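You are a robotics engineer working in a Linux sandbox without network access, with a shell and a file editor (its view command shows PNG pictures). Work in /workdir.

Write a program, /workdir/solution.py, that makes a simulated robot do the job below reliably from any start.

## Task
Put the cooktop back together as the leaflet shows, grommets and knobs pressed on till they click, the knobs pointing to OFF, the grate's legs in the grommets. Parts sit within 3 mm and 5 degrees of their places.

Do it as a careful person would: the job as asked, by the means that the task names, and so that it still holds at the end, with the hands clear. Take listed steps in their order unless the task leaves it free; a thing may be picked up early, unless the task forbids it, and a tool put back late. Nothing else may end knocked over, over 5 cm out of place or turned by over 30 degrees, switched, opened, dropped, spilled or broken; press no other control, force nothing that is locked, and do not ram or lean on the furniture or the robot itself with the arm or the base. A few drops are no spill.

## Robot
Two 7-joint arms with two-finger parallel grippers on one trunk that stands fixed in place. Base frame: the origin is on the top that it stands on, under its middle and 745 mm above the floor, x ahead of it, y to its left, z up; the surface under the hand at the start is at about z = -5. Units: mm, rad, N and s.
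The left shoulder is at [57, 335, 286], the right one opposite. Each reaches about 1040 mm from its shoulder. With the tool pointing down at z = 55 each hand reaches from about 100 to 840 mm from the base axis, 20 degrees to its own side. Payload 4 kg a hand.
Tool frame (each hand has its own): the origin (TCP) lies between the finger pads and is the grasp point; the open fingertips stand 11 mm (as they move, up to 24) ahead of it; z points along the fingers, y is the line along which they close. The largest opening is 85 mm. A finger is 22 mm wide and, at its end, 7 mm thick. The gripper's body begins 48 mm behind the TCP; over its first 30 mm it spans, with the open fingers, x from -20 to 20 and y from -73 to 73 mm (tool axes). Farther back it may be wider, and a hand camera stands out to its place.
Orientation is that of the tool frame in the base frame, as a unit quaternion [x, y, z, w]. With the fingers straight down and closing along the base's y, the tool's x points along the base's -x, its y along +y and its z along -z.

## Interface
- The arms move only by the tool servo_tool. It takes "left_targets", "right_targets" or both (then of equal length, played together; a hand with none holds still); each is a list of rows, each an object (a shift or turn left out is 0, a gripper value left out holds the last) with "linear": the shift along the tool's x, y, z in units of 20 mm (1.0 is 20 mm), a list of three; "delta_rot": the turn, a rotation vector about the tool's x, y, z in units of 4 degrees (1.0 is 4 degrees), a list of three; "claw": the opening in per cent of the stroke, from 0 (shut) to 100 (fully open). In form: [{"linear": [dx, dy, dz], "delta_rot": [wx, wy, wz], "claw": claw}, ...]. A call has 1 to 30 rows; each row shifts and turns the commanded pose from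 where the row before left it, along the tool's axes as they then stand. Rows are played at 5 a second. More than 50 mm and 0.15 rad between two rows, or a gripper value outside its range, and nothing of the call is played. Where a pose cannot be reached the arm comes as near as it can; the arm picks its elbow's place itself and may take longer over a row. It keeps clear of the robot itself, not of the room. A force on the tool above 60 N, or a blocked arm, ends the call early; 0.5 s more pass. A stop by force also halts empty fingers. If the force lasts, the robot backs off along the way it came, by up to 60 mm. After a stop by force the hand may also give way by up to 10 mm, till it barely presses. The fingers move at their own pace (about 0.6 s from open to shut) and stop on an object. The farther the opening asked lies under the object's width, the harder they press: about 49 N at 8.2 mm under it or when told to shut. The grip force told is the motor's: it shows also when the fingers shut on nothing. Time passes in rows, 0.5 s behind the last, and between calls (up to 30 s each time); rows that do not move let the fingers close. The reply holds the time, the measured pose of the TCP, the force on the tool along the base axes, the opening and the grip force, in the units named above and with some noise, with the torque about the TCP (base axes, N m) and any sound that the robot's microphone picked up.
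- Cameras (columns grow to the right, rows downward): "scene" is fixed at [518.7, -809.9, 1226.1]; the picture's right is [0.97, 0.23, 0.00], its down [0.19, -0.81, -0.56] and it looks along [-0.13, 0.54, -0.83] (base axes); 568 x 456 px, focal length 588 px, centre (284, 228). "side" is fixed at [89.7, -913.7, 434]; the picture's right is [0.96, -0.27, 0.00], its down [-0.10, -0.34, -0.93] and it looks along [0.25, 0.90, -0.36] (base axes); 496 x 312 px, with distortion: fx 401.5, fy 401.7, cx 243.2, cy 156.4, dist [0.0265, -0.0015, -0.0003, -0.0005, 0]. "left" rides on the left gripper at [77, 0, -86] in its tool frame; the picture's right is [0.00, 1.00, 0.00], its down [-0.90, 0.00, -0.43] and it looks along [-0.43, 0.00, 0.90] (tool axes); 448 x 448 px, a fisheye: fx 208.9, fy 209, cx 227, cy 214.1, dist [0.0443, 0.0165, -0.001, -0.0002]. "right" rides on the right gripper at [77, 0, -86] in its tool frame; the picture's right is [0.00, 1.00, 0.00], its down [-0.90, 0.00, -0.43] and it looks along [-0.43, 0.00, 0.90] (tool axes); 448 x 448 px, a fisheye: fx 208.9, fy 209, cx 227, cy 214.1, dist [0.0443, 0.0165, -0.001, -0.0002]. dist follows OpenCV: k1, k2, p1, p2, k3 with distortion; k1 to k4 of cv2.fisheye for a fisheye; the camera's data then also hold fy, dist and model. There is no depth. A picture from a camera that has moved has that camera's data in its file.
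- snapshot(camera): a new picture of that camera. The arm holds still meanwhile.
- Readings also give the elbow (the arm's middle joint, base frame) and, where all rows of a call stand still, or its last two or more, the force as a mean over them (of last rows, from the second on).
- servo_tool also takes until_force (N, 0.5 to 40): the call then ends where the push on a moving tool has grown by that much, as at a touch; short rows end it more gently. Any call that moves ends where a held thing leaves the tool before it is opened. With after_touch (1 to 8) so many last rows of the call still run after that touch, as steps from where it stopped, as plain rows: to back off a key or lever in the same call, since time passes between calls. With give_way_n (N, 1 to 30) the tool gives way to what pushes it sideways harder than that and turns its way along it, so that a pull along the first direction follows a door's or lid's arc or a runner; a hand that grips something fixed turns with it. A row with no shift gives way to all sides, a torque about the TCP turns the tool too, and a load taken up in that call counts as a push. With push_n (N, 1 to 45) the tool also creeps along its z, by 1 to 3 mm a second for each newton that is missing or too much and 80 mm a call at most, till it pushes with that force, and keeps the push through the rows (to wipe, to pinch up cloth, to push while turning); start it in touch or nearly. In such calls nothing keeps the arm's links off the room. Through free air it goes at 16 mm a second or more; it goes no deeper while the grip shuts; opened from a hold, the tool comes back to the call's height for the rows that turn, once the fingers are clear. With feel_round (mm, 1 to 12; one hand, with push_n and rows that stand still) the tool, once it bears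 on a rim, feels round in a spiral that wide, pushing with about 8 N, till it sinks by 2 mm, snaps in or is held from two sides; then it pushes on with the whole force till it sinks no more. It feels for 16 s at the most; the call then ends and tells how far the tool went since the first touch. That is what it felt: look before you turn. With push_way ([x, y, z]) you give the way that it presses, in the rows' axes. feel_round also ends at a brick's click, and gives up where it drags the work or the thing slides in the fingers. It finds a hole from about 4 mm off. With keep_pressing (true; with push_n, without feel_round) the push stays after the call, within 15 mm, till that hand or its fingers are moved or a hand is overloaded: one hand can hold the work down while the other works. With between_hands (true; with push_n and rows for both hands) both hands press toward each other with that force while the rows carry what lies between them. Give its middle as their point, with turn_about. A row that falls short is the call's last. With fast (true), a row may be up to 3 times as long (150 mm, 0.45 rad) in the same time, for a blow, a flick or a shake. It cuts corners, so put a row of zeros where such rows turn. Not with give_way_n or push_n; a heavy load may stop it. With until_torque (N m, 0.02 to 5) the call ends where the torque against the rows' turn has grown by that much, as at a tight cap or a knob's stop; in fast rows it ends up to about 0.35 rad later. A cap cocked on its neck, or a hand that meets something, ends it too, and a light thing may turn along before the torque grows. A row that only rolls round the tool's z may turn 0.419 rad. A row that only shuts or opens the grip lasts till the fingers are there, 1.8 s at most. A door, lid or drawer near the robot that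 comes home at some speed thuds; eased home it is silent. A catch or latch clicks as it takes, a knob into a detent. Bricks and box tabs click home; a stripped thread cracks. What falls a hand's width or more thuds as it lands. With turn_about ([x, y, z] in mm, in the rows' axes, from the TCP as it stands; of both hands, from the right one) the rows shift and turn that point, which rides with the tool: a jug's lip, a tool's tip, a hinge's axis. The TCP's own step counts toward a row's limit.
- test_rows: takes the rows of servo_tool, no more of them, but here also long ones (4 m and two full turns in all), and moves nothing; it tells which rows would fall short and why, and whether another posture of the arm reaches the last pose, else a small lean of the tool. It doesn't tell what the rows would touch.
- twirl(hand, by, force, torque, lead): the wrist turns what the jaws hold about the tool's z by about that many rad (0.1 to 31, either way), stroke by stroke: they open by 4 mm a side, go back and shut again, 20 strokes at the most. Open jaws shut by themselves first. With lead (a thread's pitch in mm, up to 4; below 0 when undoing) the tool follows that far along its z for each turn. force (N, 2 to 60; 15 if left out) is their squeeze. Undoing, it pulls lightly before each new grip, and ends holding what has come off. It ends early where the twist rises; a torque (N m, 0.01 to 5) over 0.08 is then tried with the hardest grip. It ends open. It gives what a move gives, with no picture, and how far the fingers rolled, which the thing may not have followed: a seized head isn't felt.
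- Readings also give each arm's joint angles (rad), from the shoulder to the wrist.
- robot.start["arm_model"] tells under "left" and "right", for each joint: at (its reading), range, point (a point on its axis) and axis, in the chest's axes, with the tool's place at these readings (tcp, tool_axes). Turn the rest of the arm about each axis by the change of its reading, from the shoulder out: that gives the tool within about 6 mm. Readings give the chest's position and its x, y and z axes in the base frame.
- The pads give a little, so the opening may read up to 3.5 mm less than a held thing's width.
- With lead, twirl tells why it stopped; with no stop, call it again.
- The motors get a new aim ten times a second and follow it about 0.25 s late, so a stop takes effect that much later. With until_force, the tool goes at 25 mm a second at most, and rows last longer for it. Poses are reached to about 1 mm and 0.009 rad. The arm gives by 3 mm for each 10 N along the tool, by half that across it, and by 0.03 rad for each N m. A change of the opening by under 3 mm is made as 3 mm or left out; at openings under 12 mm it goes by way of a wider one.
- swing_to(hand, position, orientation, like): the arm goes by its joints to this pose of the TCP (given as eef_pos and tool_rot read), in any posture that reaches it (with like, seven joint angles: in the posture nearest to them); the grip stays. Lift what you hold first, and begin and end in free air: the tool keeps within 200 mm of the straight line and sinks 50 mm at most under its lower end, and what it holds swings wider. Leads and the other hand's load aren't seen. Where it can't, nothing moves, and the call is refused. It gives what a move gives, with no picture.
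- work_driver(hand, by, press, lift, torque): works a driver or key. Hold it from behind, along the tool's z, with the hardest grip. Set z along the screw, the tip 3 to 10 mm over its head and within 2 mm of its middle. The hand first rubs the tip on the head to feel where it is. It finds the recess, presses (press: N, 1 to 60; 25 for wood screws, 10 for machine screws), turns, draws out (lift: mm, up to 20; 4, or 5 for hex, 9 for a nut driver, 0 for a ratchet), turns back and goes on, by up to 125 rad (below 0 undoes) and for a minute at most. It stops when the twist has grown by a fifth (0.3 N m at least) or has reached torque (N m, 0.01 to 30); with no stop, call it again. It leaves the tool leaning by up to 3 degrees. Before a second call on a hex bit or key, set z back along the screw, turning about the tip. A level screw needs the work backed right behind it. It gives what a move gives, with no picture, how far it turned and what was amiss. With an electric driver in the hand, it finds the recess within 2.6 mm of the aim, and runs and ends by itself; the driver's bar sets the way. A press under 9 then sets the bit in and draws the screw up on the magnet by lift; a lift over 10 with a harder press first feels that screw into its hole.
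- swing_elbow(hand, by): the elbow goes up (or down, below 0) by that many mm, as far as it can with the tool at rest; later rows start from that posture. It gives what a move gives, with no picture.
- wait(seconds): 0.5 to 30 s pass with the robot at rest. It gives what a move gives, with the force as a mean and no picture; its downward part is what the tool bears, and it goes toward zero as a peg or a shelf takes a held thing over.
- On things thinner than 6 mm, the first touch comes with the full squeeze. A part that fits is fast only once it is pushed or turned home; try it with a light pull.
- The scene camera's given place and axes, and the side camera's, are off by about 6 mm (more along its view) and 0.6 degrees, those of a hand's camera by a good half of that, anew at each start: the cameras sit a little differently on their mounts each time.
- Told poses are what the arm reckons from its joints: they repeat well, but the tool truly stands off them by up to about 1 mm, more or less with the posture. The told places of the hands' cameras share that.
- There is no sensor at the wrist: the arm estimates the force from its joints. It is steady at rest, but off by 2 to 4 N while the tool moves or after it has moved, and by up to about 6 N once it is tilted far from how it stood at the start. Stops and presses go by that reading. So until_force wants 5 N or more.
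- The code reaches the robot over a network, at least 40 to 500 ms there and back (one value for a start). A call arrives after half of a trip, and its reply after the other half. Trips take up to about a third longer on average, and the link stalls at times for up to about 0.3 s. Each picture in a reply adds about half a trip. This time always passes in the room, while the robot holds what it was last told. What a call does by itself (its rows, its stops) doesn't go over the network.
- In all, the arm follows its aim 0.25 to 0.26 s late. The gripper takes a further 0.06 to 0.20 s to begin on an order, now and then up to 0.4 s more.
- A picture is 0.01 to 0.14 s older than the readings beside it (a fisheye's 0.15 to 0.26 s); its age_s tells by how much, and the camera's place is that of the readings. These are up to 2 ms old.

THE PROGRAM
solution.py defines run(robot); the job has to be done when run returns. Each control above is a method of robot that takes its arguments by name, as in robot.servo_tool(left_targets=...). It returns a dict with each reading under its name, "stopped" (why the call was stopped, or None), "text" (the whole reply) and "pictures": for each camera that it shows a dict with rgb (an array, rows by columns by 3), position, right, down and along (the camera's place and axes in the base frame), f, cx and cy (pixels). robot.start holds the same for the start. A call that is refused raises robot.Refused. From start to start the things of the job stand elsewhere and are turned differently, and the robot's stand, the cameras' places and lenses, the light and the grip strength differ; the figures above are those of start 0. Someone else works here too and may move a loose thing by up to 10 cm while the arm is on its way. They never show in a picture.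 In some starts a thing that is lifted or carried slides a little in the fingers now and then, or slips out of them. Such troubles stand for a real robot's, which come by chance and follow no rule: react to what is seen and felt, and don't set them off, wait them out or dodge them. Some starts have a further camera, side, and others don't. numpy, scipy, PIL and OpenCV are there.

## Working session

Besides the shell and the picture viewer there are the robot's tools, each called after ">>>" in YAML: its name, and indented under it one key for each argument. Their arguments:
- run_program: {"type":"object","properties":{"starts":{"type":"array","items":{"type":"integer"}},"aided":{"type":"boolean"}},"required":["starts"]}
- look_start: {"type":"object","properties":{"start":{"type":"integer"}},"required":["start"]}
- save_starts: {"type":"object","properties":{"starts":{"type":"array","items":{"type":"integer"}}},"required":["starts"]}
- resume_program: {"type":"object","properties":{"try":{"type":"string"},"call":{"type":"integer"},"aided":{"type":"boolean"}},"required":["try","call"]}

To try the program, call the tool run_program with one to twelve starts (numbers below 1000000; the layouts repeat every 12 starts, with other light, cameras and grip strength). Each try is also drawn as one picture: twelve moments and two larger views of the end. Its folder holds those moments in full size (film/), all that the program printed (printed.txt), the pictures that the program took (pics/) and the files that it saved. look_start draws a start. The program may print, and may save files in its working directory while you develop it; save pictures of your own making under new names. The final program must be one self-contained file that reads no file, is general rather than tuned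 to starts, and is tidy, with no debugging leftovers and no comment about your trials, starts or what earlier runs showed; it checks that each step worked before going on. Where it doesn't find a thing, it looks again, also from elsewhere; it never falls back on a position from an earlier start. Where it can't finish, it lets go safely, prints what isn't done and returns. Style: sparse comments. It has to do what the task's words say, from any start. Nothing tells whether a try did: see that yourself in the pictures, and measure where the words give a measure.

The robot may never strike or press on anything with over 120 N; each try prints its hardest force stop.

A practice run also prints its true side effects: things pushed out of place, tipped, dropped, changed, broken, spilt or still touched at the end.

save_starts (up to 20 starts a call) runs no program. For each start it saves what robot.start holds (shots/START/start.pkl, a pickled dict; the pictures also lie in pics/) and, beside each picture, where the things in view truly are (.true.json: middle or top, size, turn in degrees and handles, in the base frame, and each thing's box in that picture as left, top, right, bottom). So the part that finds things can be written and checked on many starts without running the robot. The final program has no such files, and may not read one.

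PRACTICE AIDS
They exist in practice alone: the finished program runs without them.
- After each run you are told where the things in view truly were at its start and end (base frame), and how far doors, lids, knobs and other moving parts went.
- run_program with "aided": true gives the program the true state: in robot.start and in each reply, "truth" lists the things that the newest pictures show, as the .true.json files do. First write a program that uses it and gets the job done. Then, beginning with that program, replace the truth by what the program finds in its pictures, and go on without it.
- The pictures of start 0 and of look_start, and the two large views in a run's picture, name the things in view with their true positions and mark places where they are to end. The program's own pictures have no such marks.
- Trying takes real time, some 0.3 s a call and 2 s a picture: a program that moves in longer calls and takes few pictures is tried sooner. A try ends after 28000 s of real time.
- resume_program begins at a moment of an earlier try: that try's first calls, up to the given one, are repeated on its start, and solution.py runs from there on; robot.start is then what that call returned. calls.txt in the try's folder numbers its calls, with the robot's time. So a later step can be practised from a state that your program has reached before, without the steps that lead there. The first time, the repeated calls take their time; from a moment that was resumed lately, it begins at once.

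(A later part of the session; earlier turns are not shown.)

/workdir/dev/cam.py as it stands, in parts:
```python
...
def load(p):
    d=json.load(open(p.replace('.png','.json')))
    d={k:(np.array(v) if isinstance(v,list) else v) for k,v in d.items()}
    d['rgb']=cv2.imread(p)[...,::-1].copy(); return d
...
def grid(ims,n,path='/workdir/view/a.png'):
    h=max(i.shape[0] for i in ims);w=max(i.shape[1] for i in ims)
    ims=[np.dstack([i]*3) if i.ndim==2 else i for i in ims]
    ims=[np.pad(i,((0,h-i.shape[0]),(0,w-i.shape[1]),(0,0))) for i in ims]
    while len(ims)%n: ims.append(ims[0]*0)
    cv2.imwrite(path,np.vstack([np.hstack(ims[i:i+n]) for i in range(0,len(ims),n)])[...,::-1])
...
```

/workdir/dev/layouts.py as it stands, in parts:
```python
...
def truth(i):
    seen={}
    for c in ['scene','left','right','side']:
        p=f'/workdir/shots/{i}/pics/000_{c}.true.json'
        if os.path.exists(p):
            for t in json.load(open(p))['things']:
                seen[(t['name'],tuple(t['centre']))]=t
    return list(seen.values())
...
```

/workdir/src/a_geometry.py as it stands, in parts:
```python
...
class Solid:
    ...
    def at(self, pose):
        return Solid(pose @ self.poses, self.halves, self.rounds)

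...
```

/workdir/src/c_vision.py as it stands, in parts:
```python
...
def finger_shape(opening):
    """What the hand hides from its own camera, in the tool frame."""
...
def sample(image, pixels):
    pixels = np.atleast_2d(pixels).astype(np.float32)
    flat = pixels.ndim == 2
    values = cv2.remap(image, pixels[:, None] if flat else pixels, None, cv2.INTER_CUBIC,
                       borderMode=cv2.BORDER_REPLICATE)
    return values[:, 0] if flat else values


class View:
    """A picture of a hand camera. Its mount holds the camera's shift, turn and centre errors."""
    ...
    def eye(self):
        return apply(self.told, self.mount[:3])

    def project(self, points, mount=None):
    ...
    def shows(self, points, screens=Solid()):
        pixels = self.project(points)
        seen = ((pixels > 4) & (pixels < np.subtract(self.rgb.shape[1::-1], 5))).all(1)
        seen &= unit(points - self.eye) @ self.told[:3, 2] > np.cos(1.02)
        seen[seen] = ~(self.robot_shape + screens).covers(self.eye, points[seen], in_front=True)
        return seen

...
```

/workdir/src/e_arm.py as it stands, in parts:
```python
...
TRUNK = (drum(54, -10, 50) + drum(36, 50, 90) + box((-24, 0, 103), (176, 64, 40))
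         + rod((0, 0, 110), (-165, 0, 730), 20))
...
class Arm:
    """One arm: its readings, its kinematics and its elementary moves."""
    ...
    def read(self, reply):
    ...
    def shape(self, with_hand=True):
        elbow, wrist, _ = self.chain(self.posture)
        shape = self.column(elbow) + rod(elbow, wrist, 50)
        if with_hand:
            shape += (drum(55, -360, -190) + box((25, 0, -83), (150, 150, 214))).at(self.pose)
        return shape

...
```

>>> run_program:
  starts: [0,1,2,3,4,5,6,7,8,9,10,23]
  aided: true

```text
start 0: the program ran to its end; ended at 109 s after 53 calls; force stops 0; side effects: none; picture: runs/010_start0/film.png
truly, at the start (base frame, mm): cooktop middle [307.0, 27.0, 24.0], turned -86.0 degrees; drip ring middle [237.0, -352.0, 5.0], turned 156.0 degrees; large burner crown middle [67.0, -76.0, 8.0], turned -172.0 degrees; large burner cap middle [381.0, -230.0, 2.0], turned -146.0 degrees; drip ring middle [406.0, -376.0, 5.0], turned -52.0 degrees; small burner crown middle [122.0, -221.0, 8.0], turned -73.0 degrees; small burner cap middle [624.0, -294.0, 2.0], turned 116.0 degrees; pan grate middle [379.0, 490.0, 18.0], turned -78.0 degrees; gas knob middle [223.0, 297.0, 9.0], turned 19.0 degrees; gas knob middle [133.0, 247.0, 9.0], turned 17.0 degrees; grate grommet middle [139.0, 135.0, 4.0], turned 159.0 degrees; grate grommet middle [136.0, 347.0, 4.0], turned 87.0 degrees; grate grommet middle [443.0, 232.0, 4.0], turned -64.0 degrees; grate grommet middle [541.0, 250.0, 4.0], turned 63.0 degrees; grommet block middle [397.0, 271.0, 2.0], turned -86.0 degrees; leaflet middle [609.0, -22.0, 128.0], turned -87.0 degrees
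truly, at the end (base frame, mm): cooktop middle [307.0, 27.0, 24.0], turned -86.0 degrees; drip ring middle [237.0, -352.0, 5.0], turned 156.0 degrees; large burner crown middle [67.0, -76.0, 8.0], turned -172.0 degrees; large burner cap middle [381.0, -230.0, 2.0], turned -146.0 degrees; drip ring middle [406.0, -376.0, 5.0], turned -52.0 degrees; small burner crown middle [122.0, -221.0, 8.0], turned -73.0 degrees; small burner cap middle [624.0, -294.0, 2.0], turned 116.0 degrees; pan grate middle [379.0, 490.0, 18.0], turned -78.0 degrees; gas knob middle [223.0, 297.0, 9.0], turned 19.0 degrees; gas knob middle [133.0, 247.0, 9.0], turned 17.0 degrees; grate grommet middle [139.0, 135.0, 4.0], turned 159.0 degrees; grate grommet middle [136.0, 347.0, 4.0], turned 87.0 degrees; grate grommet middle [443.0, 232.0, 4.0], turned -64.0 degrees; grate grommet middle [541.0, 250.0, 4.0], turned 63.0 degrees; grommet block middle [397.0, 271.0, 2.0], turned -86.0 degrees; leaflet middle [609.0, -22.0, 128.0], turned -87.0 degrees

start 1: the program ran to its end; ended at 113 s after 53 calls; force stops 0; side effects: none; picture: runs/010_start1/film.png
truly, at the start (base frame, mm): cooktop middle [344.0, 13.0, 23.0], turned -86.0 degrees; drip ring middle [260.0, -372.0, 4.0], turned 165.0 degrees; large burner crown middle [170.0, -81.0, 7.0], turned -66.0 degrees; large burner cap middle [302.0, -224.0, 1.0], turned 3.0 degrees; drip ring middle [429.0, -269.0, 4.0], turned -113.0 degrees; small burner crown middle [528.0, -451.0, 7.0], turned -167.0 degrees; small burner cap middle [575.0, -300.0, 1.0], turned -123.0 degrees; pan grate middle [391.0, 499.0, 16.0], turned -89.0 degrees; gas knob middle [133.0, 83.0, 7.0], turned 151.0 degrees; gas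 knob middle [486.0, 124.0, 7.0], turned 93.0 degrees; grate grommet middle [153.0, 321.0, 3.0], turned 6.0 degrees; grate grommet middle [190.0, 98.0, 3.0], turned -41.0 degrees; grate grommet middle [457.0, 228.0, 3.0], turned 25.0 degrees; grate grommet middle [553.0, 331.0, 3.0], turned 113.0 degrees; grommet block middle [434.0, 257.0, 0.0], turned -86.0 degrees; leaflet middle [622.0, 31.0, 127.0], turned -86.0 degrees
truly, at the end (base frame, mm): cooktop middle [344.0, 13.0, 23.0], turned -86.0 degrees; drip ring middle [260.0, -372.0, 4.0], turned 165.0 degrees; large burner crown middle [170.0, -81.0, 7.0], turned -66.0 degrees; large burner cap middle [302.0, -224.0, 1.0], turned 3.0 degrees; drip ring middle [429.0, -269.0, 4.0], turned -113.0 degrees; small burner crown middle [528.0, -451.0, 7.0], turned -167.0 degrees; small burner cap middle [575.0, -300.0, 1.0], turned -123.0 degrees; pan grate middle [391.0, 499.0, 16.0], turned -89.0 degrees; gas knob middle [133.0, 83.0, 7.0], turned 151.0 degrees; gas knob middle [486.0, 124.0, 7.0], turned 93.0 degrees; grate grommet middle [153.0, 321.0, 3.0], turned 6.0 degrees; grate grommet middle [190.0, 98.0, 3.0], turned -41.0 degrees; grate grommet middle [457.0, 228.0, 3.0], turned 25.0 degrees; grate grommet middle [553.0, 331.0, 3.0], turned 113.0 degrees; grommet block middle [434.0, 257.0, 0.0], turned -86.0 degrees; leaflet middle [622.0, 31.0, 127.0], turned -86.0 degrees

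start 2: the program ran to its end; ended at 107 s after 53 calls; force stops 0; side effects: none; picture: runs/010_start2/film.png
truly, at the start (base frame, mm): cooktop middle [284.0, 86.0, 24.0], turned -178.0 degrees; drip ring middle [300.0, -299.0, 5.0], turned 106.0 degrees; large burner crown middle [136.0, -162.0, 8.0], turned -76.0 degrees; large burner cap middle [221.0, -117.0, 2.0], turned -101.0 degrees; drip ring middle [472.0, -330.0, 5.0], turned 143.0 degrees; small burner crown middle [455.0, -102.0, 8.0], turned -113.0 degrees; small burner cap middle [496.0, -186.0, 2.0], turned -44.0 degrees; pan grate middle [245.0, 528.0, 18.0], turned -17.0 degrees; gas knob middle [214.0, 339.0, 9.0], turned 106.0 degrees; gas knob middle [264.0, 250.0, 9.0], turned -14.0 degrees; grate grommet middle [141.0, 249.0, 4.0], turned -81.0 degrees; grate grommet middle [389.0, 295.0, 4.0], turned 8.0 degrees; grate grommet middle [505.0, 456.0, 4.0], turned 88.0 degrees; grate grommet middle [507.0, 411.0, 4.0], turned 69.0 degrees; leaflet middle [610.0, 117.0, 128.0], turned -89.0 degrees; grommet block middle [420.0, 355.0, 2.0], turned -89.0 degrees
truly, at the end (base frame, mm): cooktop middle [284.0, 86.0, 24.0], turned -178.0 degrees; drip ring middle [300.0, -299.0, 5.0], turned 106.0 degrees; large burner crown middle [136.0, -162.0, 8.0], turned -76.0 degrees; large burner cap middle [221.0, -117.0, 2.0], turned -101.0 degrees; drip ring middle [472.0, -330.0, 5.0], turned 143.0 degrees; small burner crown middle [455.0, -102.0, 8.0], turned -113.0 degrees; small burner cap middle [496.0, -186.0, 2.0], turned -44.0 degrees; pan grate middle [245.0, 528.0, 18.0], turned -17.0 degrees; gas knob middle [214.0, 339.0, 9.0], turned 106.0 degrees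; gas knob middle [264.0, 250.0, 9.0], turned -14.0 degrees; grate grommet middle [141.0, 249.0, 4.0], turned -81.0 degrees; grate grommet middle [389.0, 295.0, 4.0], turned 8.0 degrees; grate grommet middle [507.0, 411.0, 4.0], turned 69.0 degrees; grommet block middle [420.0, 355.0, 2.0], turned -89.0 degrees; leaflet middle [610.0, 117.0, 128.0], turned -89.0 degrees

start 3: the program ran to its end; ended at 86 s after 50 calls; force stops 0; side effects: none; picture: runs/010_start3/film.png
truly, at the start (base frame, mm): cooktop middle [346.0, 219.0, 23.0], turned -96.0 degrees; drip ring middle [163.0, -184.0, 4.0], turned 121.0 degrees; large burner crown middle [152.0, 76.0, 7.0], turned -16.0 degrees; large burner cap middle [456.0, -79.0, 1.0], turned -36.0 degrees; drip ring middle [501.0, -226.0, 4.0], turned 138.0 degrees; small burner crown middle [618.0, -38.0, 7.0], turned 31.0 degrees; small burner cap middle [354.0, -39.0, 1.0], turned -10.0 degrees; pan grate middle [253.0, 633.0, 17.0], turned 167.0 degrees; gas knob middle [172.0, 197.0, 8.0], turned -5.0 degrees; gas knob middle [486.0, 544.0, 8.0], turned -168.0 degrees; grate grommet middle [163.0, 441.0, 3.0], turned 34.0 degrees; grate grommet middle [145.0, 398.0, 3.0], turned 24.0 degrees; grate grommet middle [603.0, 552.0, 3.0], turned 87.0 degrees; grate grommet middle [545.0, 533.0, 3.0], turned -175.0 degrees; grommet block middle [429.0, 465.0, 1.0], turned -89.0 degrees; leaflet middle [614.0, 223.0, 127.0], turned -91.0 degrees
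truly, at the end (base frame, mm): cooktop middle [346.0, 219.0, 23.0], turned -96.0 degrees; drip ring middle [163.0, -184.0, 4.0], turned 121.0 degrees; large burner crown middle [152.0, 76.0, 7.0], turned -16.0 degrees; large burner cap middle [456.0, -79.0, 1.0], turned -36.0 degrees; drip ring middle [501.0, -226.0, 4.0], turned 138.0 degrees; small burner crown middle [618.0, -38.0, 7.0], turned 31.0 degrees; small burner cap middle [354.0, -39.0, 1.0], turned -10.0 degrees; pan grate middle [253.0, 633.0, 17.0], turned 167.0 degrees; gas knob middle [172.0, 197.0, 8.0], turned -5.0 degrees; gas knob middle [486.0, 544.0, 8.0], turned -168.0 degrees; grate grommet middle [163.0, 441.0, 3.0], turned 34.0 degrees; grate grommet middle [145.0, 398.0, 3.0], turned 24.0 degrees; grate grommet middle [603.0, 552.0, 3.0], turned 87.0 degrees; grate grommet middle [545.0, 533.0, 3.0], turned -175.0 degrees; grommet block middle [429.0, 465.0, 1.0], turned -89.0 degrees; leaflet middle [614.0, 223.0, 127.0], turned -91.0 degrees
none (346.0, 219.0, 280)

start 4: the program ran to its end; ended at 96 s after 53 calls; force stops 0; side effects: none; picture: runs/010_start4/film.png
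truly, at the start (base frame, mm): cooktop middle [344.0, 133.0, 27.0], turned -100.0 degrees; drip ring middle [137.0, -165.0, 8.0], turned -92.0 degrees; large burner crown middle [257.0, -231.0, 11.0], turned 122.0 degrees; large burner cap middle [114.0, 45.0, 5.0], turned 35.0 degrees; drip ring middle [477.0, -300.0, 8.0], turned 42.0 degrees; small burner crown middle [572.0, -161.0, 11.0], turned 165.0 degrees; small burner cap middle [280.0, -105.0, 5.0], turned 54.0 degrees; pan grate middle [537.0, 625.0, 20.0], turned -148.0 degrees; gas knob middle [134.0, 183.0, 11.0], turned -37.0 degrees; gas knob middle [266.0, 428.0, 11.0], turned 127.0 degrees; grate grommet middle [499.0, 355.0, 7.0], turned 58.0 degrees; grate grommet middle [312.0, 541.0, 7.0], turned -41.0 degrees; grate grommet middle [607.0, 417.0, 7.0], turned -142.0 degrees; grate grommet middle [395.0, 352.0, 7.0], turned 97.0 degrees; grommet block middle [470.0, 400.0, 4.0], turned -95.0 degrees; leaflet middle [640.0, 139.0, 131.0], turned -95.0 degrees
truly, at the end (base frame, mm): cooktop middle [344.0, 133.0, 27.0], turned -100.0 degrees; drip ring middle [137.0, -165.0, 8.0], turned -92.0 degrees; large burner crown middle [257.0, -231.0, 11.0], turned 122.0 degrees; large burner cap middle [114.0, 45.0, 5.0], turned 35.0 degrees; drip ring middle [477.0, -300.0, 8.0], turned 42.0 degrees; small burner crown middle [572.0, -161.0, 11.0], turned 165.0 degrees; small burner cap middle [280.0, -105.0, 5.0], turned 54.0 degrees; pan grate middle [537.0, 625.0, 20.0], turned -148.0 degrees; gas knob middle [134.0, 183.0, 11.0], turned -37.0 degrees; gas knob middle [266.0, 428.0, 11.0], turned 127.0 degrees; grate grommet middle [499.0, 355.0, 7.0], turned 58.0 degrees; grate grommet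 middle [312.0, 541.0, 7.0], turned -41.0 degrees; grate grommet middle [607.0, 417.0, 7.0], turned -142.0 degrees; grate grommet middle [395.0, 352.0, 7.0], turned 97.0 degrees; grommet block middle [470.0, 400.0, 4.0], turned -95.0 degrees; leaflet middle [640.0, 139.0, 131.0], turned -95.0 degrees

start 5: the program ran to its end; ended at 111 s after 53 calls; force stops 0; side effects: none; picture: runs/010_start5/film.png
truly, at the start (base frame, mm): cooktop middle [311.0, 10.0, 23.0], turned -94.0 degrees; drip ring middle [203.0, -406.0, 4.0], turned -105.0 degrees; large burner crown middle [106.0, -122.0, 7.0], turned 72.0 degrees; large burner cap middle [184.0, -280.0, 1.0], turned 114.0 degrees; drip ring middle [397.0, -292.0, 4.0], turned 95.0 degrees; small burner crown middle [390.0, -414.0, 7.0], turned 92.0 degrees; small burner cap middle [528.0, -304.0, 1.0], turned -1.0 degrees; pan grate middle [385.0, 476.0, 17.0], turned -35.0 degrees; gas knob middle [86.0, 25.0, 8.0], turned 35.0 degrees; gas knob middle [166.0, 210.0, 8.0], turned -95.0 degrees; grate grommet middle [474.0, 226.0, 3.0], turned 180.0 degrees; grate grommet middle [99.0, 174.0, 3.0], turned 22.0 degrees; grate grommet middle [285.0, 281.0, 3.0], turned 21.0 degrees; grate grommet middle [470.0, 93.0, 3.0], turned -95.0 degrees; leaflet middle [598.0, -44.0, 127.0], turned -92.0 degrees; grommet block middle [335.0, 258.0, 1.0], turned -70.0 degrees
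truly, at the end (base frame, mm): cooktop middle [311.0, 10.0, 23.0], turned -94.0 degrees; drip ring middle [203.0, -406.0, 4.0], turned -105.0 degrees; large burner crown middle [106.0, -122.0, 7.0], turned 72.0 degrees; large burner cap middle [184.0, -280.0, 1.0], turned 114.0 degrees; drip ring middle [397.0, -292.0, 4.0], turned 95.0 degrees; small burner crown middle [390.0, -414.0, 7.0], turned 92.0 degrees; small burner cap middle [528.0, -304.0, 1.0], turned -1.0 degrees; pan grate middle [385.0, 476.0, 17.0], turned -35.0 degrees; gas knob middle [86.0, 25.0, 8.0], turned 35.0 degrees; gas knob middle [166.0, 210.0, 8.0], turned -95.0 degrees; grate grommet middle [474.0, 226.0, 3.0], turned 180.0 degrees; grate grommet middle [99.0, 174.0, 3.0], turned 22.0 degrees; grate grommet middle [285.0, 281.0, 3.0], turned 21.0 degrees; grate grommet middle [470.0, 93.0, 3.0], turned -95.0 degrees; grommet block middle [335.0, 258.0, 1.0], turned -70.0 degrees; leaflet middle [598.0, -44.0, 127.0], turned -92.0 degrees

start 6: the program ran to its end; ended at 121 s after 53 calls; force stops 0; side effects: none; picture: runs/010_start6/film.png
truly, at the start (base frame, mm): cooktop middle [250.0, 18.0, 24.0], turned -3.0 degrees; drip ring middle [300.0, -356.0, 5.0], turned -84.0 degrees; large burner crown middle [134.0, -210.0, 8.0], turned 76.0 degrees; large burner cap middle [297.0, -197.0, 2.0], turned -108.0 degrees; drip ring middle [458.0, -373.0, 5.0], turned 47.0 degrees; small burner crown middle [488.0, -185.0, 8.0], turned 42.0 degrees; small burner cap middle [607.0, -212.0, 2.0], turned -111.0 degrees; pan grate middle [446.0, 546.0, 17.0], turned -5.0 degrees; gas knob middle [213.0, 355.0, 8.0], turned 149.0 degrees; gas knob middle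 [290.0, 240.0, 8.0], turned -127.0 degrees; grate grommet middle [237.0, 217.0, 4.0], turned -35.0 degrees; grate grommet middle [445.0, 207.0, 4.0], turned -63.0 degrees; grate grommet middle [634.0, 370.0, 4.0], turned -105.0 degrees; grate grommet middle [376.0, 250.0, 4.0], turned -147.0 degrees; grommet block middle [453.0, 314.0, 1.0], turned -91.0 degrees; leaflet middle [621.0, 72.0, 127.0], turned -91.0 degrees
truly, at the end (base frame, mm): cooktop middle [250.0, 18.0, 24.0], turned -3.0 degrees; drip ring middle [300.0, -356.0, 5.0], turned -84.0 degrees; large burner crown middle [134.0, -210.0, 8.0], turned 76.0 degrees; large burner cap middle [297.0, -197.0, 2.0], turned -108.0 degrees; drip ring middle [458.0, -373.0, 5.0], turned 47.0 degrees; small burner crown middle [488.0, -185.0, 8.0], turned 42.0 degrees; small burner cap middle [607.0, -212.0, 2.0], turned -111.0 degrees; pan grate middle [446.0, 546.0, 17.0], turned -5.0 degrees; gas knob middle [213.0, 355.0, 8.0], turned 149.0 degrees; gas knob middle [290.0, 240.0, 8.0], turned -127.0 degrees; grate grommet middle [237.0, 217.0, 4.0], turned -35.0 degrees; grate grommet middle [445.0, 207.0, 4.0], turned -63.0 degrees; grate grommet middle [634.0, 370.0, 4.0], turned -105.0 degrees; grate grommet middle [376.0, 250.0, 4.0], turned -147.0 degrees; grommet block middle [453.0, 314.0, 1.0], turned -91.0 degrees; leaflet middle [621.0, 72.0, 127.0], turned -91.0 degrees

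start 7: the program ran to its end; ended at 88 s after 50 calls; force stops 0; side effects: none; picture: runs/010_start7/film.png
truly, at the start (base frame, mm): cooktop middle [343.0, 169.0, 27.0], turned -96.0 degrees; drip ring middle [207.0, -182.0, 8.0], turned 36.0 degrees; large burner crown middle [300.0, -64.0, 11.0], turned 92.0 degrees; large burner cap middle [39.0, 130.0, 5.0], turned -119.0 degrees; drip ring middle [364.0, -239.0, 8.0], turned -17.0 degrees; small burner crown middle [395.0, -80.0, 11.0], turned 149.0 degrees; small burner cap middle [514.0, -148.0, 5.0], turned 153.0 degrees; pan grate middle [575.0, 552.0, 20.0], turned 177.0 degrees; gas knob middle [163.0, 113.0, 11.0], turned 96.0 degrees; gas knob middle [194.0, 358.0, 11.0], turned 24.0 degrees; grate grommet middle [259.0, 521.0, 7.0], turned 17.0 degrees; grate grommet middle [251.0, 600.0, 7.0], turned -135.0 degrees; grate grommet middle [508.0, 433.0, 7.0], turned 83.0 degrees; grate grommet middle [494.0, 215.0, 7.0], turned 22.0 degrees; grommet block middle [474.0, 394.0, 4.0], turned -96.0 degrees; leaflet middle [625.0, 124.0, 130.0], turned -100.0 degrees
truly, at the end (base frame, mm): cooktop middle [343.0, 169.0, 27.0], turned -96.0 degrees; drip ring middle [207.0, -182.0, 8.0], turned 36.0 degrees; large burner crown middle [300.0, -64.0, 11.0], turned 92.0 degrees; large burner cap middle [39.0, 130.0, 5.0], turned -119.0 degrees; drip ring middle [364.0, -239.0, 8.0], turned -17.0 degrees; small burner crown middle [395.0, -80.0, 11.0], turned 149.0 degrees; small burner cap middle [514.0, -148.0, 5.0], turned 153.0 degrees; pan grate middle [575.0, 552.0, 20.0], turned 177.0 degrees; gas knob middle [163.0, 113.0, 11.0], turned 96.0 degrees; gas knob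 middle [194.0, 358.0, 11.0], turned 24.0 degrees; grate grommet middle [259.0, 521.0, 7.0], turned 17.0 degrees; grate grommet middle [251.0, 600.0, 7.0], turned -135.0 degrees; grate grommet middle [508.0, 433.0, 7.0], turned 83.0 degrees; grate grommet middle [494.0, 215.0, 7.0], turned 22.0 degrees; grommet block middle [474.0, 394.0, 4.0], turned -96.0 degrees; leaflet middle [625.0, 124.0, 130.0], turned -100.0 degrees
none (343.0, 169.0, 280)

start 8: the program ran to its end; ended at 115 s after 53 calls; force stops 0; side effects: none; picture: runs/010_start8/film.png
truly, at the start (base frame, mm): cooktop middle [337.0, -38.0, 19.0], turned -79.0 degrees; drip ring middle [220.0, -395.0, 0.0], turned 28.0 degrees; large burner crown middle [358.0, -383.0, 3.0], turned 6.0 degrees; large burner cap middle [157.0, -158.0, -3.0], turned 133.0 degrees; drip ring middle [516.0, -442.0, 0.0], turned 10.0 degrees; small burner crown middle [422.0, -296.0, 3.0], turned 14.0 degrees; small burner cap middle [507.0, -278.0, -3.0], turned -36.0 degrees; pan grate middle [397.0, 437.0, 13.0], turned -174.0 degrees; gas knob middle [126.0, -66.0, 4.0], turned 170.0 degrees; gas knob middle [185.0, 206.0, 4.0], turned -116.0 degrees; grate grommet middle [262.0, 233.0, -1.0], turned -85.0 degrees; grate grommet middle [148.0, 289.0, -1.0], turned -97.0 degrees; grate grommet middle [457.0, 255.0, 5.0], turned -100.0 degrees; grate grommet middle [427.0, 194.0, -1.0], turned 96.0 degrees; leaflet middle [588.0, 7.0, 123.0], turned -84.0 degrees; grommet block middle [435.0, 259.0, -3.0], turned -100.0 degrees
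truly, at the end (base frame, mm): cooktop middle [337.0, -38.0, 19.0], turned -79.0 degrees; drip ring middle [220.0, -395.0, 0.0], turned 28.0 degrees; large burner crown middle [358.0, -383.0, 3.0], turned 6.0 degrees; large burner cap middle [157.0, -158.0, -3.0], turned 133.0 degrees; drip ring middle [516.0, -442.0, 0.0], turned 10.0 degrees; small burner crown middle [422.0, -296.0, 3.0], turned 14.0 degrees; small burner cap middle [507.0, -278.0, -3.0], turned -36.0 degrees; pan grate middle [397.0, 437.0, 13.0], turned -174.0 degrees; gas knob middle [126.0, -66.0, 4.0], turned 170.0 degrees; gas knob middle [185.0, 206.0, 4.0], turned -116.0 degrees; grate grommet middle [262.0, 233.0, -1.0], turned -85.0 degrees; grate grommet middle [148.0, 289.0, -1.0], turned -97.0 degrees; grate grommet middle [457.0, 255.0, 5.0], turned -100.0 degrees; grate grommet middle [427.0, 194.0, -1.0], turned 96.0 degrees; leaflet middle [588.0, 7.0, 123.0], turned -84.0 degrees; grommet block middle [435.0, 259.0, -3.0], turned -100.0 degrees

start 9: the program ran to its end; ended at 111 s after 53 calls; force stops 0; side effects: none; picture: runs/010_start9/film.png
truly, at the start (base frame, mm): cooktop middle [255.0, 124.0, 28.0], turned -179.0 degrees; drip ring middle [223.0, -313.0, 9.0], turned 159.0 degrees; large burner crown middle [132.0, -175.0, 12.0], turned -12.0 degrees; large burner cap middle [392.0, -87.0, 6.0], turned 38.0 degrees; drip ring middle [509.0, -225.0, 9.0], turned -40.0 degrees; small burner crown middle [276.0, -80.0, 12.0], turned -180.0 degrees; small burner cap middle [330.0, -176.0, 6.0], turned -112.0 degrees; pan grate middle [237.0, 560.0, 21.0], turned 170.0 degrees; gas knob middle [349.0, 281.0, 12.0], turned 162.0 degrees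; gas knob middle [228.0, 294.0, 12.0], turned -39.0 degrees; grate grommet middle [438.0, 327.0, 8.0], turned 172.0 degrees; grate grommet middle [471.0, 210.0, 8.0], turned -95.0 degrees; grate grommet middle [486.0, 288.0, 8.0], turned -86.0 degrees; grate grommet middle [407.0, 289.0, 8.0], turned 73.0 degrees; leaflet middle [621.0, 125.0, 131.0], turned -91.0 degrees; grommet block middle [450.0, 364.0, 5.0], turned -91.0 degrees
truly, at the end (base frame, mm): cooktop middle [255.0, 124.0, 28.0], turned -179.0 degrees; drip ring middle [223.0, -313.0, 9.0], turned 159.0 degrees; large burner crown middle [132.0, -175.0, 12.0], turned -12.0 degrees; large burner cap middle [392.0, -87.0, 6.0], turned 38.0 degrees; drip ring middle [509.0, -225.0, 9.0], turned -40.0 degrees; small burner crown middle [276.0, -80.0, 12.0], turned -180.0 degrees; small burner cap middle [330.0, -176.0, 6.0], turned -112.0 degrees; pan grate middle [237.0, 560.0, 21.0], turned 170.0 degrees; gas knob middle [349.0, 281.0, 12.0], turned 162.0 degrees; gas knob middle [228.0, 294.0, 12.0], turned -39.0 degrees; grate grommet middle [438.0, 327.0, 8.0], turned 172.0 degrees; grate grommet middle [471.0, 210.0, 8.0], turned -95.0 degrees; grate grommet middle [486.0, 288.0, 8.0], turned -86.0 degrees; grate grommet middle [407.0, 289.0, 8.0], turned 73.0 degrees; grommet block middle [450.0, 364.0, 5.0], turned -91.0 degrees; leaflet middle [621.0, 125.0, 131.0], turned -91.0 degrees

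start 10: the program ran to its end; ended at 118 s after 53 calls; force stops 0; side effects: none; picture: runs/010_start10/film.png
truly, at the start (base frame, mm): cooktop middle [325.0, 117.0, 21.0], turned -87.0 degrees; drip ring middle [218.0, -311.0, 2.0], turned -140.0 degrees; large burner crown middle [110.0, -56.0, 5.0], turned 10.0 degrees; large burner cap middle [401.0, -105.0, -1.0], turned -85.0 degrees; drip ring middle [493.0, -331.0, 2.0], turned 53.0 degrees; small burner crown middle [562.0, -152.0, 5.0], turned 52.0 degrees; small burner cap middle [367.0, -224.0, -1.0], turned -152.0 degrees; pan grate middle [317.0, 591.0, 14.0], turned 82.0 degrees; gas knob middle [602.0, 394.0, 5.0], turned -58.0 degrees; gas knob middle [144.0, 115.0, 5.0], turned 18.0 degrees; grate grommet middle [269.0, 386.0, 1.0], turned 53.0 degrees; grate grommet middle [476.0, 199.0, 1.0], turned 143.0 degrees; grate grommet middle [274.0, 335.0, 1.0], turned -68.0 degrees; grate grommet middle [527.0, 418.0, 1.0], turned 142.0 degrees; grommet block middle [420.0, 360.0, -2.0], turned -87.0 degrees; leaflet middle [610.0, 123.0, 124.0], turned -86.0 degrees
truly, at the end (base frame, mm): cooktop middle [325.0, 117.0, 21.0], turned -87.0 degrees; drip ring middle [218.0, -311.0, 2.0], turned -140.0 degrees; large burner crown middle [110.0, -56.0, 5.0], turned 10.0 degrees; large burner cap middle [401.0, -105.0, -1.0], turned -85.0 degrees; drip ring middle [493.0, -331.0, 2.0], turned 53.0 degrees; small burner crown middle [562.0, -152.0, 5.0], turned 52.0 degrees; small burner cap middle [367.0, -224.0, -1.0], turned -152.0 degrees; pan grate middle [317.0, 591.0, 14.0], turned 82.0 degrees; gas knob middle [602.0, 394.0, 5.0], turned -58.0 degrees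; gas knob middle [144.0, 115.0, 5.0], turned 18.0 degrees; grate grommet middle [269.0, 386.0, 1.0], turned 53.0 degrees; grate grommet middle [476.0, 199.0, 1.0], turned 143.0 degrees; grate grommet middle [274.0, 335.0, 1.0], turned -68.0 degrees; grate grommet middle [527.0, 418.0, 1.0], turned 142.0 degrees; grommet block middle [420.0, 360.0, -2.0], turned -87.0 degrees; leaflet middle [610.0, 123.0, 124.0], turned -86.0 degrees

start 23: the program ran to its end; ended at 119 s after 53 calls; force stops 0; side effects: none; picture: runs/010_start23/film.png
truly, at the start (base frame, mm): cooktop middle [352.0, 74.0, 22.0], turned -87.0 degrees; drip ring middle [225.0, -341.0, 3.0], turned -88.0 degrees; large burner crown middle [113.0, -209.0, 6.0], turned 8.0 degrees; large burner cap middle [175.0, -74.0, 0.0], turned -160.0 degrees; drip ring middle [393.0, -268.0, 3.0], turned -130.0 degrees; small burner crown middle [536.0, -213.0, 6.0], turned -171.0 degrees; small burner cap middle [600.0, -240.0, 0.0], turned 89.0 degrees; pan grate middle [444.0, 524.0, 15.0], turned -70.0 degrees; gas knob middle [125.0, 101.0, 6.0], turned -10.0 degrees; gas knob middle [130.0, 40.0, 6.0], turned -51.0 degrees; grate grommet middle [60.0, 200.0, 2.0], turned -118.0 degrees; grate grommet middle [241.0, 290.0, 2.0], turned -180.0 degrees; grate grommet middle [222.0, 363.0, 2.0], turned -22.0 degrees; grate grommet middle [614.0, 351.0, 2.0], turned 119.0 degrees; grommet block middle [430.0, 302.0, -1.0], turned -86.0 degrees; leaflet middle [596.0, 59.0, 125.0], turned -86.0 degrees
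truly, at the end (base frame, mm): cooktop middle [352.0, 74.0, 22.0], turned -87.0 degrees; drip ring middle [225.0, -341.0, 3.0], turned -88.0 degrees; large burner crown middle [113.0, -209.0, 6.0], turned 8.0 degrees; large burner cap middle [175.0, -74.0, 0.0], turned -160.0 degrees; drip ring middle [393.0, -268.0, 3.0], turned -130.0 degrees; small burner crown middle [536.0, -213.0, 6.0], turned -171.0 degrees; small burner cap middle [600.0, -240.0, 0.0], turned 89.0 degrees; pan grate middle [444.0, 524.0, 15.0], turned -70.0 degrees; gas knob middle [125.0, 101.0, 6.0], turned -10.0 degrees; gas knob middle [130.0, 40.0, 6.0], turned -51.0 degrees; grate grommet middle [60.0, 200.0, 2.0], turned -118.0 degrees; grate grommet middle [241.0, 290.0, 2.0], turned -180.0 degrees; grate grommet middle [222.0, 363.0, 2.0], turned -22.0 degrees; grate grommet middle [614.0, 351.0, 2.0], turned 119.0 degrees; grommet block middle [430.0, 302.0, -1.0], turned -86.0 degrees; leaflet middle [596.0, 59.0, 125.0], turned -86.0 degrees
```

```bash
cd /workdir && cat > dev/off.py <<'E'
# offline helpers
import sys,glob,pickle,time
sys.path.insert(0,'/workdir/dev')
from cam import grid,gam
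import layouts
src=''.join(open(f).read() for f in sorted(glob.glob('/workdir/src/*.py')))
open('/tmp/all.py','w').write(src)
exec(compile(src,'/tmp/all.py','exec'))
np.set_printoptions(precision=2,suppress=True,linewidth=170)
class Fake:
    def __init__(s,start): s.start=start
def rec(folder):
    start,log=pickle.load(open(f'/workdir/runs/{folder}/rec.pkl','rb'))
    arms={s:Arm(Fake(start),s) for s in('left','right')}
    def mk(side,pic,rd):
        for a in arms.values(): a.read(rd)
        a=arms[side];o=arms['left' if side=='right' else 'right']
        v=View(pic,a.mount,TRUNK+a.shape(False)+o.shape()+finger_shape(a.opening).at(a.pose)); v.side=side; v.tool=a.pose
        return v
    first=[mk(s,start['pictures'][s],start) for s in arms]
    return arms,first,[mk(c,p,r) for c,p,r,t in log]
E
python -c "
from dev.off import *
arms,first,views=rec('010_start5')
grid([v.picture['rgb'] for v in (first+views)][:12],4)
"; ls runs/010_start5
```

```text
calls.txt
film
film.png
pics
printed.txt
rec.pkl
solution.py
```

View /workdir/view/a.png

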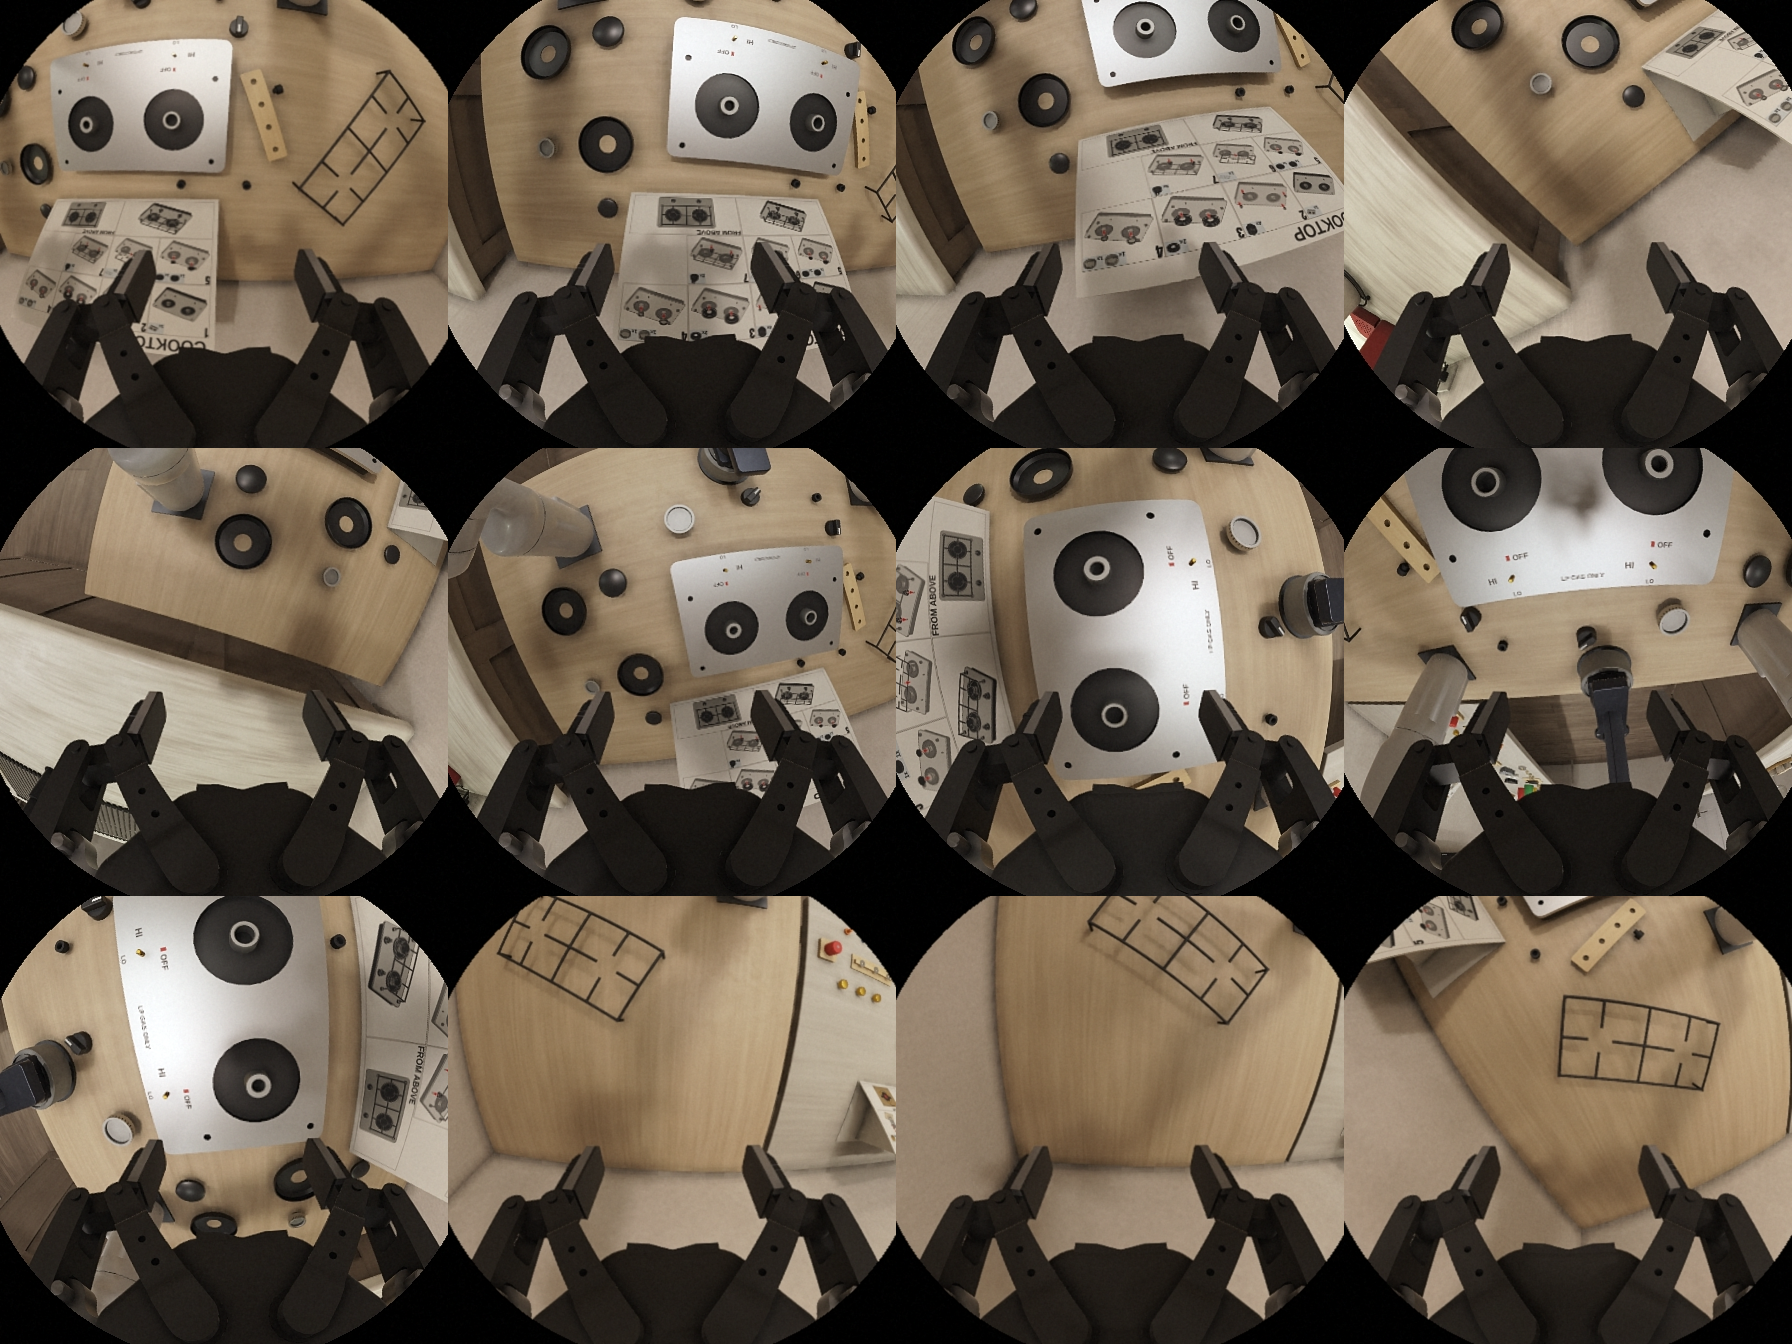

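```bash
cd /workdir && cat > dev/t.py <<'E'
from off import *
ims=[]
for n in (5,8):
    arms,first,views=rec(f'010_start{n}')
    T=layouts.truth(n); z0=[t for t in T if t['name']=='cooktop'][0]['foot_top_z'][0]
    xs=np.arange(800,-50,-2.5);ys=np.arange(950,-650,-2.5)
    G=np.stack([*np.meshgrid(xs,ys,indexing='ij'),np.full((len(xs),len(ys)),z0+12.)],-1)
    P=G.reshape(-1,3)
    t=time.time()
    L=[];W=[];C=[]
    for v in first+views:
        px=v.project(G)
        s=v.shows(G[::2,::2].reshape(-1,3)).reshape(G[::2,::2].shape[:2])
        s=cv2.resize(cv2.erode(s.astype(np.uint8),np.ones((3,3))),G.shape[1::-1])>0
        s&=norm((G-v.eye)[...,:2],axis=-1)<1.3*v.eye[2]
        L.append(np.where(s,sample(v.tones['dark'],px),np.nan));W.append(np.where(s,sample(v.warmth,px),np.nan));C.append(s)
    print(time.time()-t)
    import warnings; warnings.simplefilter('ignore')
    l=np.nan_to_num(np.nanmedian(L,0));w=np.nan_to_num(np.nanmedian(W,0))
    ims+=[np.clip(l*160,0,255).astype(np.uint8),np.clip(w*400+40,0,255).astype(np.uint8),(np.sum(C,0)*18).astype(np.uint8)]
grid(ims,3)
E
cd dev && python t.py
```

```text
0.7880973815917969
0.7611443996429443
```

View /workdir/view/a.png

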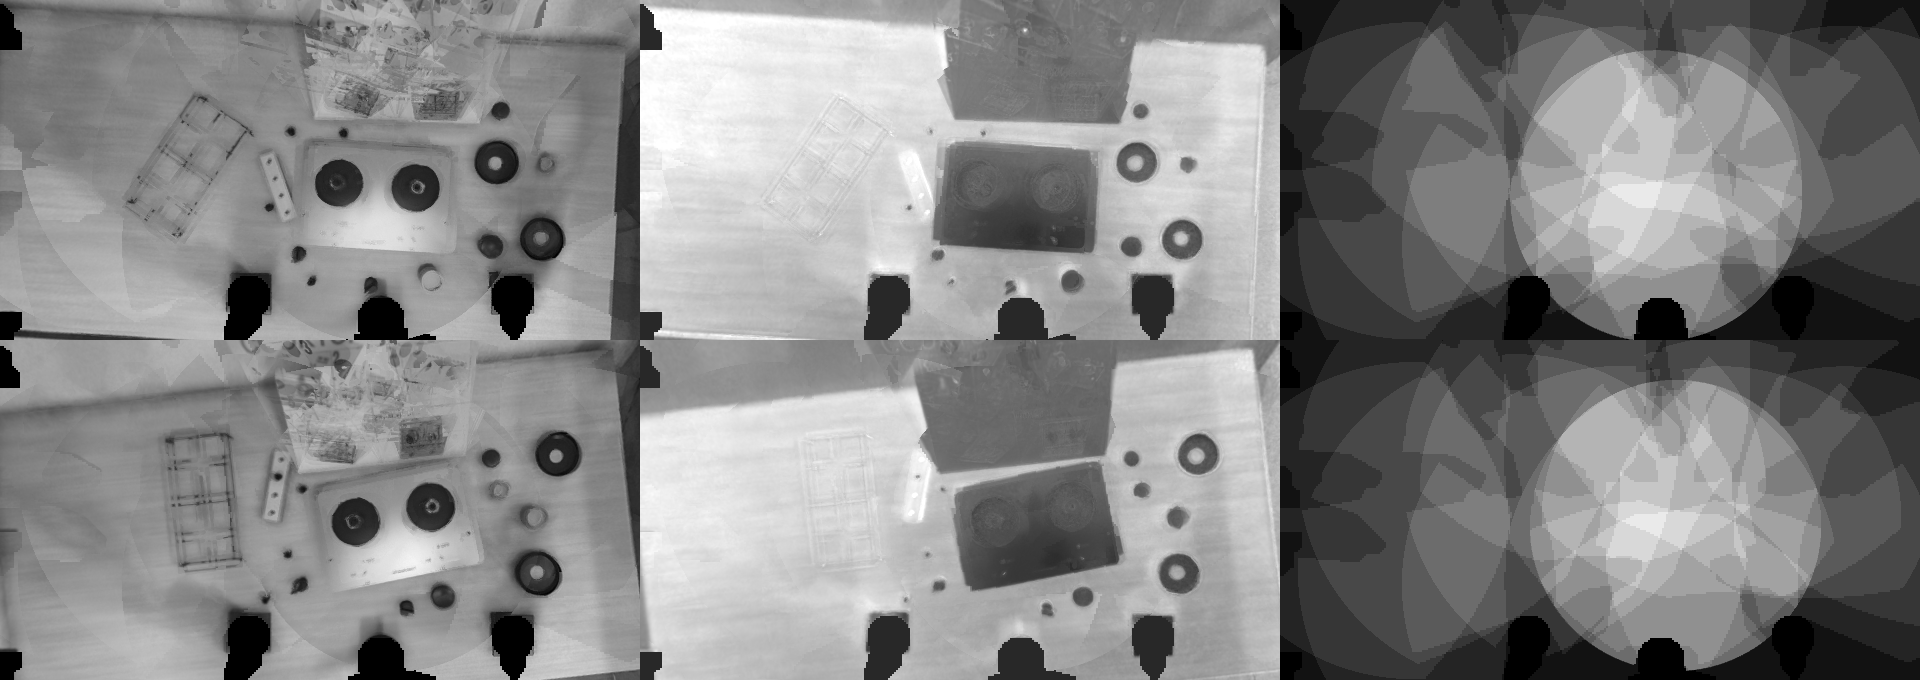

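```bash
cd /workdir && cat > dev/t.py <<'E'
from off import *
ims=[]
import warnings; warnings.simplefilter('ignore')
for n in list(range(11))+[23]:
    arms,first,views=rec(f'010_start{n}')
    T=layouts.truth(n); z0=[t for t in T if t['name']=='cooktop'][0]['foot_top_z'][0]
    xs=np.arange(950,-200,-5.);ys=np.arange(1250,-850,-5.)
    G=np.stack([*np.meshgrid(xs,ys,indexing='ij'),np.full((len(xs),len(ys)),z0+0.)],-1)
    L=[]
    for v in first+views:
        px=v.project(G)
        s=v.shows(G.reshape(-1,3)).reshape(G.shape[:2])
        L.append(np.where(s[...,None],sample(v.rgb,px),np.nan))
    im=np.clip(np.nan_to_num(np.nanmedian(L,0)),0,255).astype(np.uint8)
    for x in(600,700): cv2.line(im,(0,(950-x)//5),(500,(950-x)//5),(0,0,255))
    for y in(-600,-500,800): cv2.line(im,((1250-y)//5,0),((1250-y)//5,300),(0,0,255))
    ims.append(im)
grid(ims,4)
E
cd dev && python t.py
```

```text
(no output)
```

View /workdir/view/a.png

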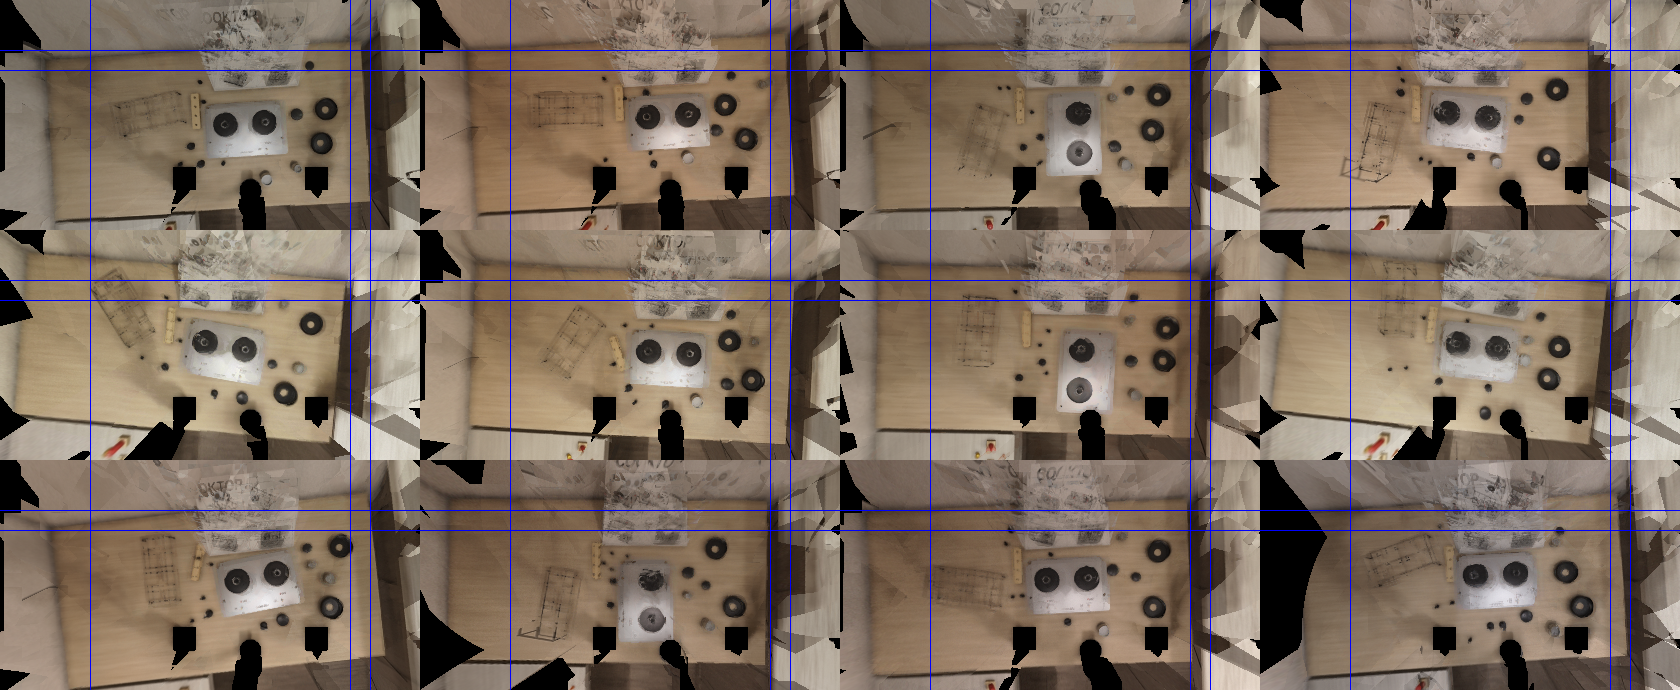

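>>> save_starts:
  starts: [47,59,71,83,95,107,500001,500002,500003,500004,500005,500006,500007,500008,500009,500010,500011,500012,999995,999999]

```text
shots/47: start.pkl, pics/000_scene.true.json, pics/000_right.true.json, pics/000_left.true.json, pics/000_side.true.json
shots/59: start.pkl, pics/000_scene.true.json, pics/000_right.true.json, pics/000_left.true.json, pics/000_side.true.json
shots/71: start.pkl, pics/000_scene.true.json, pics/000_right.true.json, pics/000_left.true.json, pics/000_side.true.json
shots/83: start.pkl, pics/000_scene.true.json, pics/000_right.true.json, pics/000_left.true.json, pics/000_side.true.json
shots/95: start.pkl, pics/000_scene.true.json, pics/000_right.true.json, pics/000_left.true.json, pics/000_side.true.json
shots/107: start.pkl, pics/000_scene.true.json, pics/000_right.true.json, pics/000_left.true.json, pics/000_side.true.json
shots/500001: start.pkl, pics/000_scene.true.json, pics/000_right.true.json, pics/000_left.true.json, pics/000_side.true.json
shots/500002: start.pkl, pics/000_scene.true.json, pics/000_right.true.json, pics/000_left.true.json, pics/000_side.true.json
shots/500003: start.pkl, pics/000_scene.true.json, pics/000_right.true.json, pics/000_left.true.json, pics/000_side.true.json
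shots/500004: start.pkl, pics/000_scene.true.json, pics/000_right.true.json, pics/000_left.true.json, pics/000_side.true.json
shots/500005: start.pkl, pics/000_scene.true.json, pics/000_right.true.json, pics/000_left.true.json, pics/000_side.true.json
shots/500006: start.pkl, pics/000_scene.true.json, pics/000_right.true.json, pics/000_left.true.json, pics/000_side.true.json
shots/500007: start.pkl, pics/000_scene.true.json, pics/000_right.true.json, pics/000_left.true.json, pics/000_side.true.json
shots/500008: start.pkl, pics/000_scene.true.json, pics/000_right.true.json, pics/000_left.true.json, pics/000_side.true.json
shots/500009: start.pkl, pics/000_scene.true.json, pics/000_right.true.json, pics/000_left.true.json, pics/000_side.true.json
shots/500010: start.pkl, pics/000_scene.true.json, pics/000_right.true.json, pics/000_left.true.json, pics/000_side.true.json
shots/500011: start.pkl, pics/000_scene.true.json, pics/000_right.true.json, pics/000_left.true.json, pics/000_side.true.json
shots/500012: start.pkl, pics/000_scene.true.json, pics/000_right.true.json, pics/000_left.true.json, pics/000_side.true.json
shots/999995: start.pkl, pics/000_scene.true.json, pics/000_right.true.json, pics/000_left.true.json, pics/000_side.true.json
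shots/999999: start.pkl, pics/000_scene.true.json, pics/000_right.true.json, pics/000_left.true.json, pics/000_side.true.json
```

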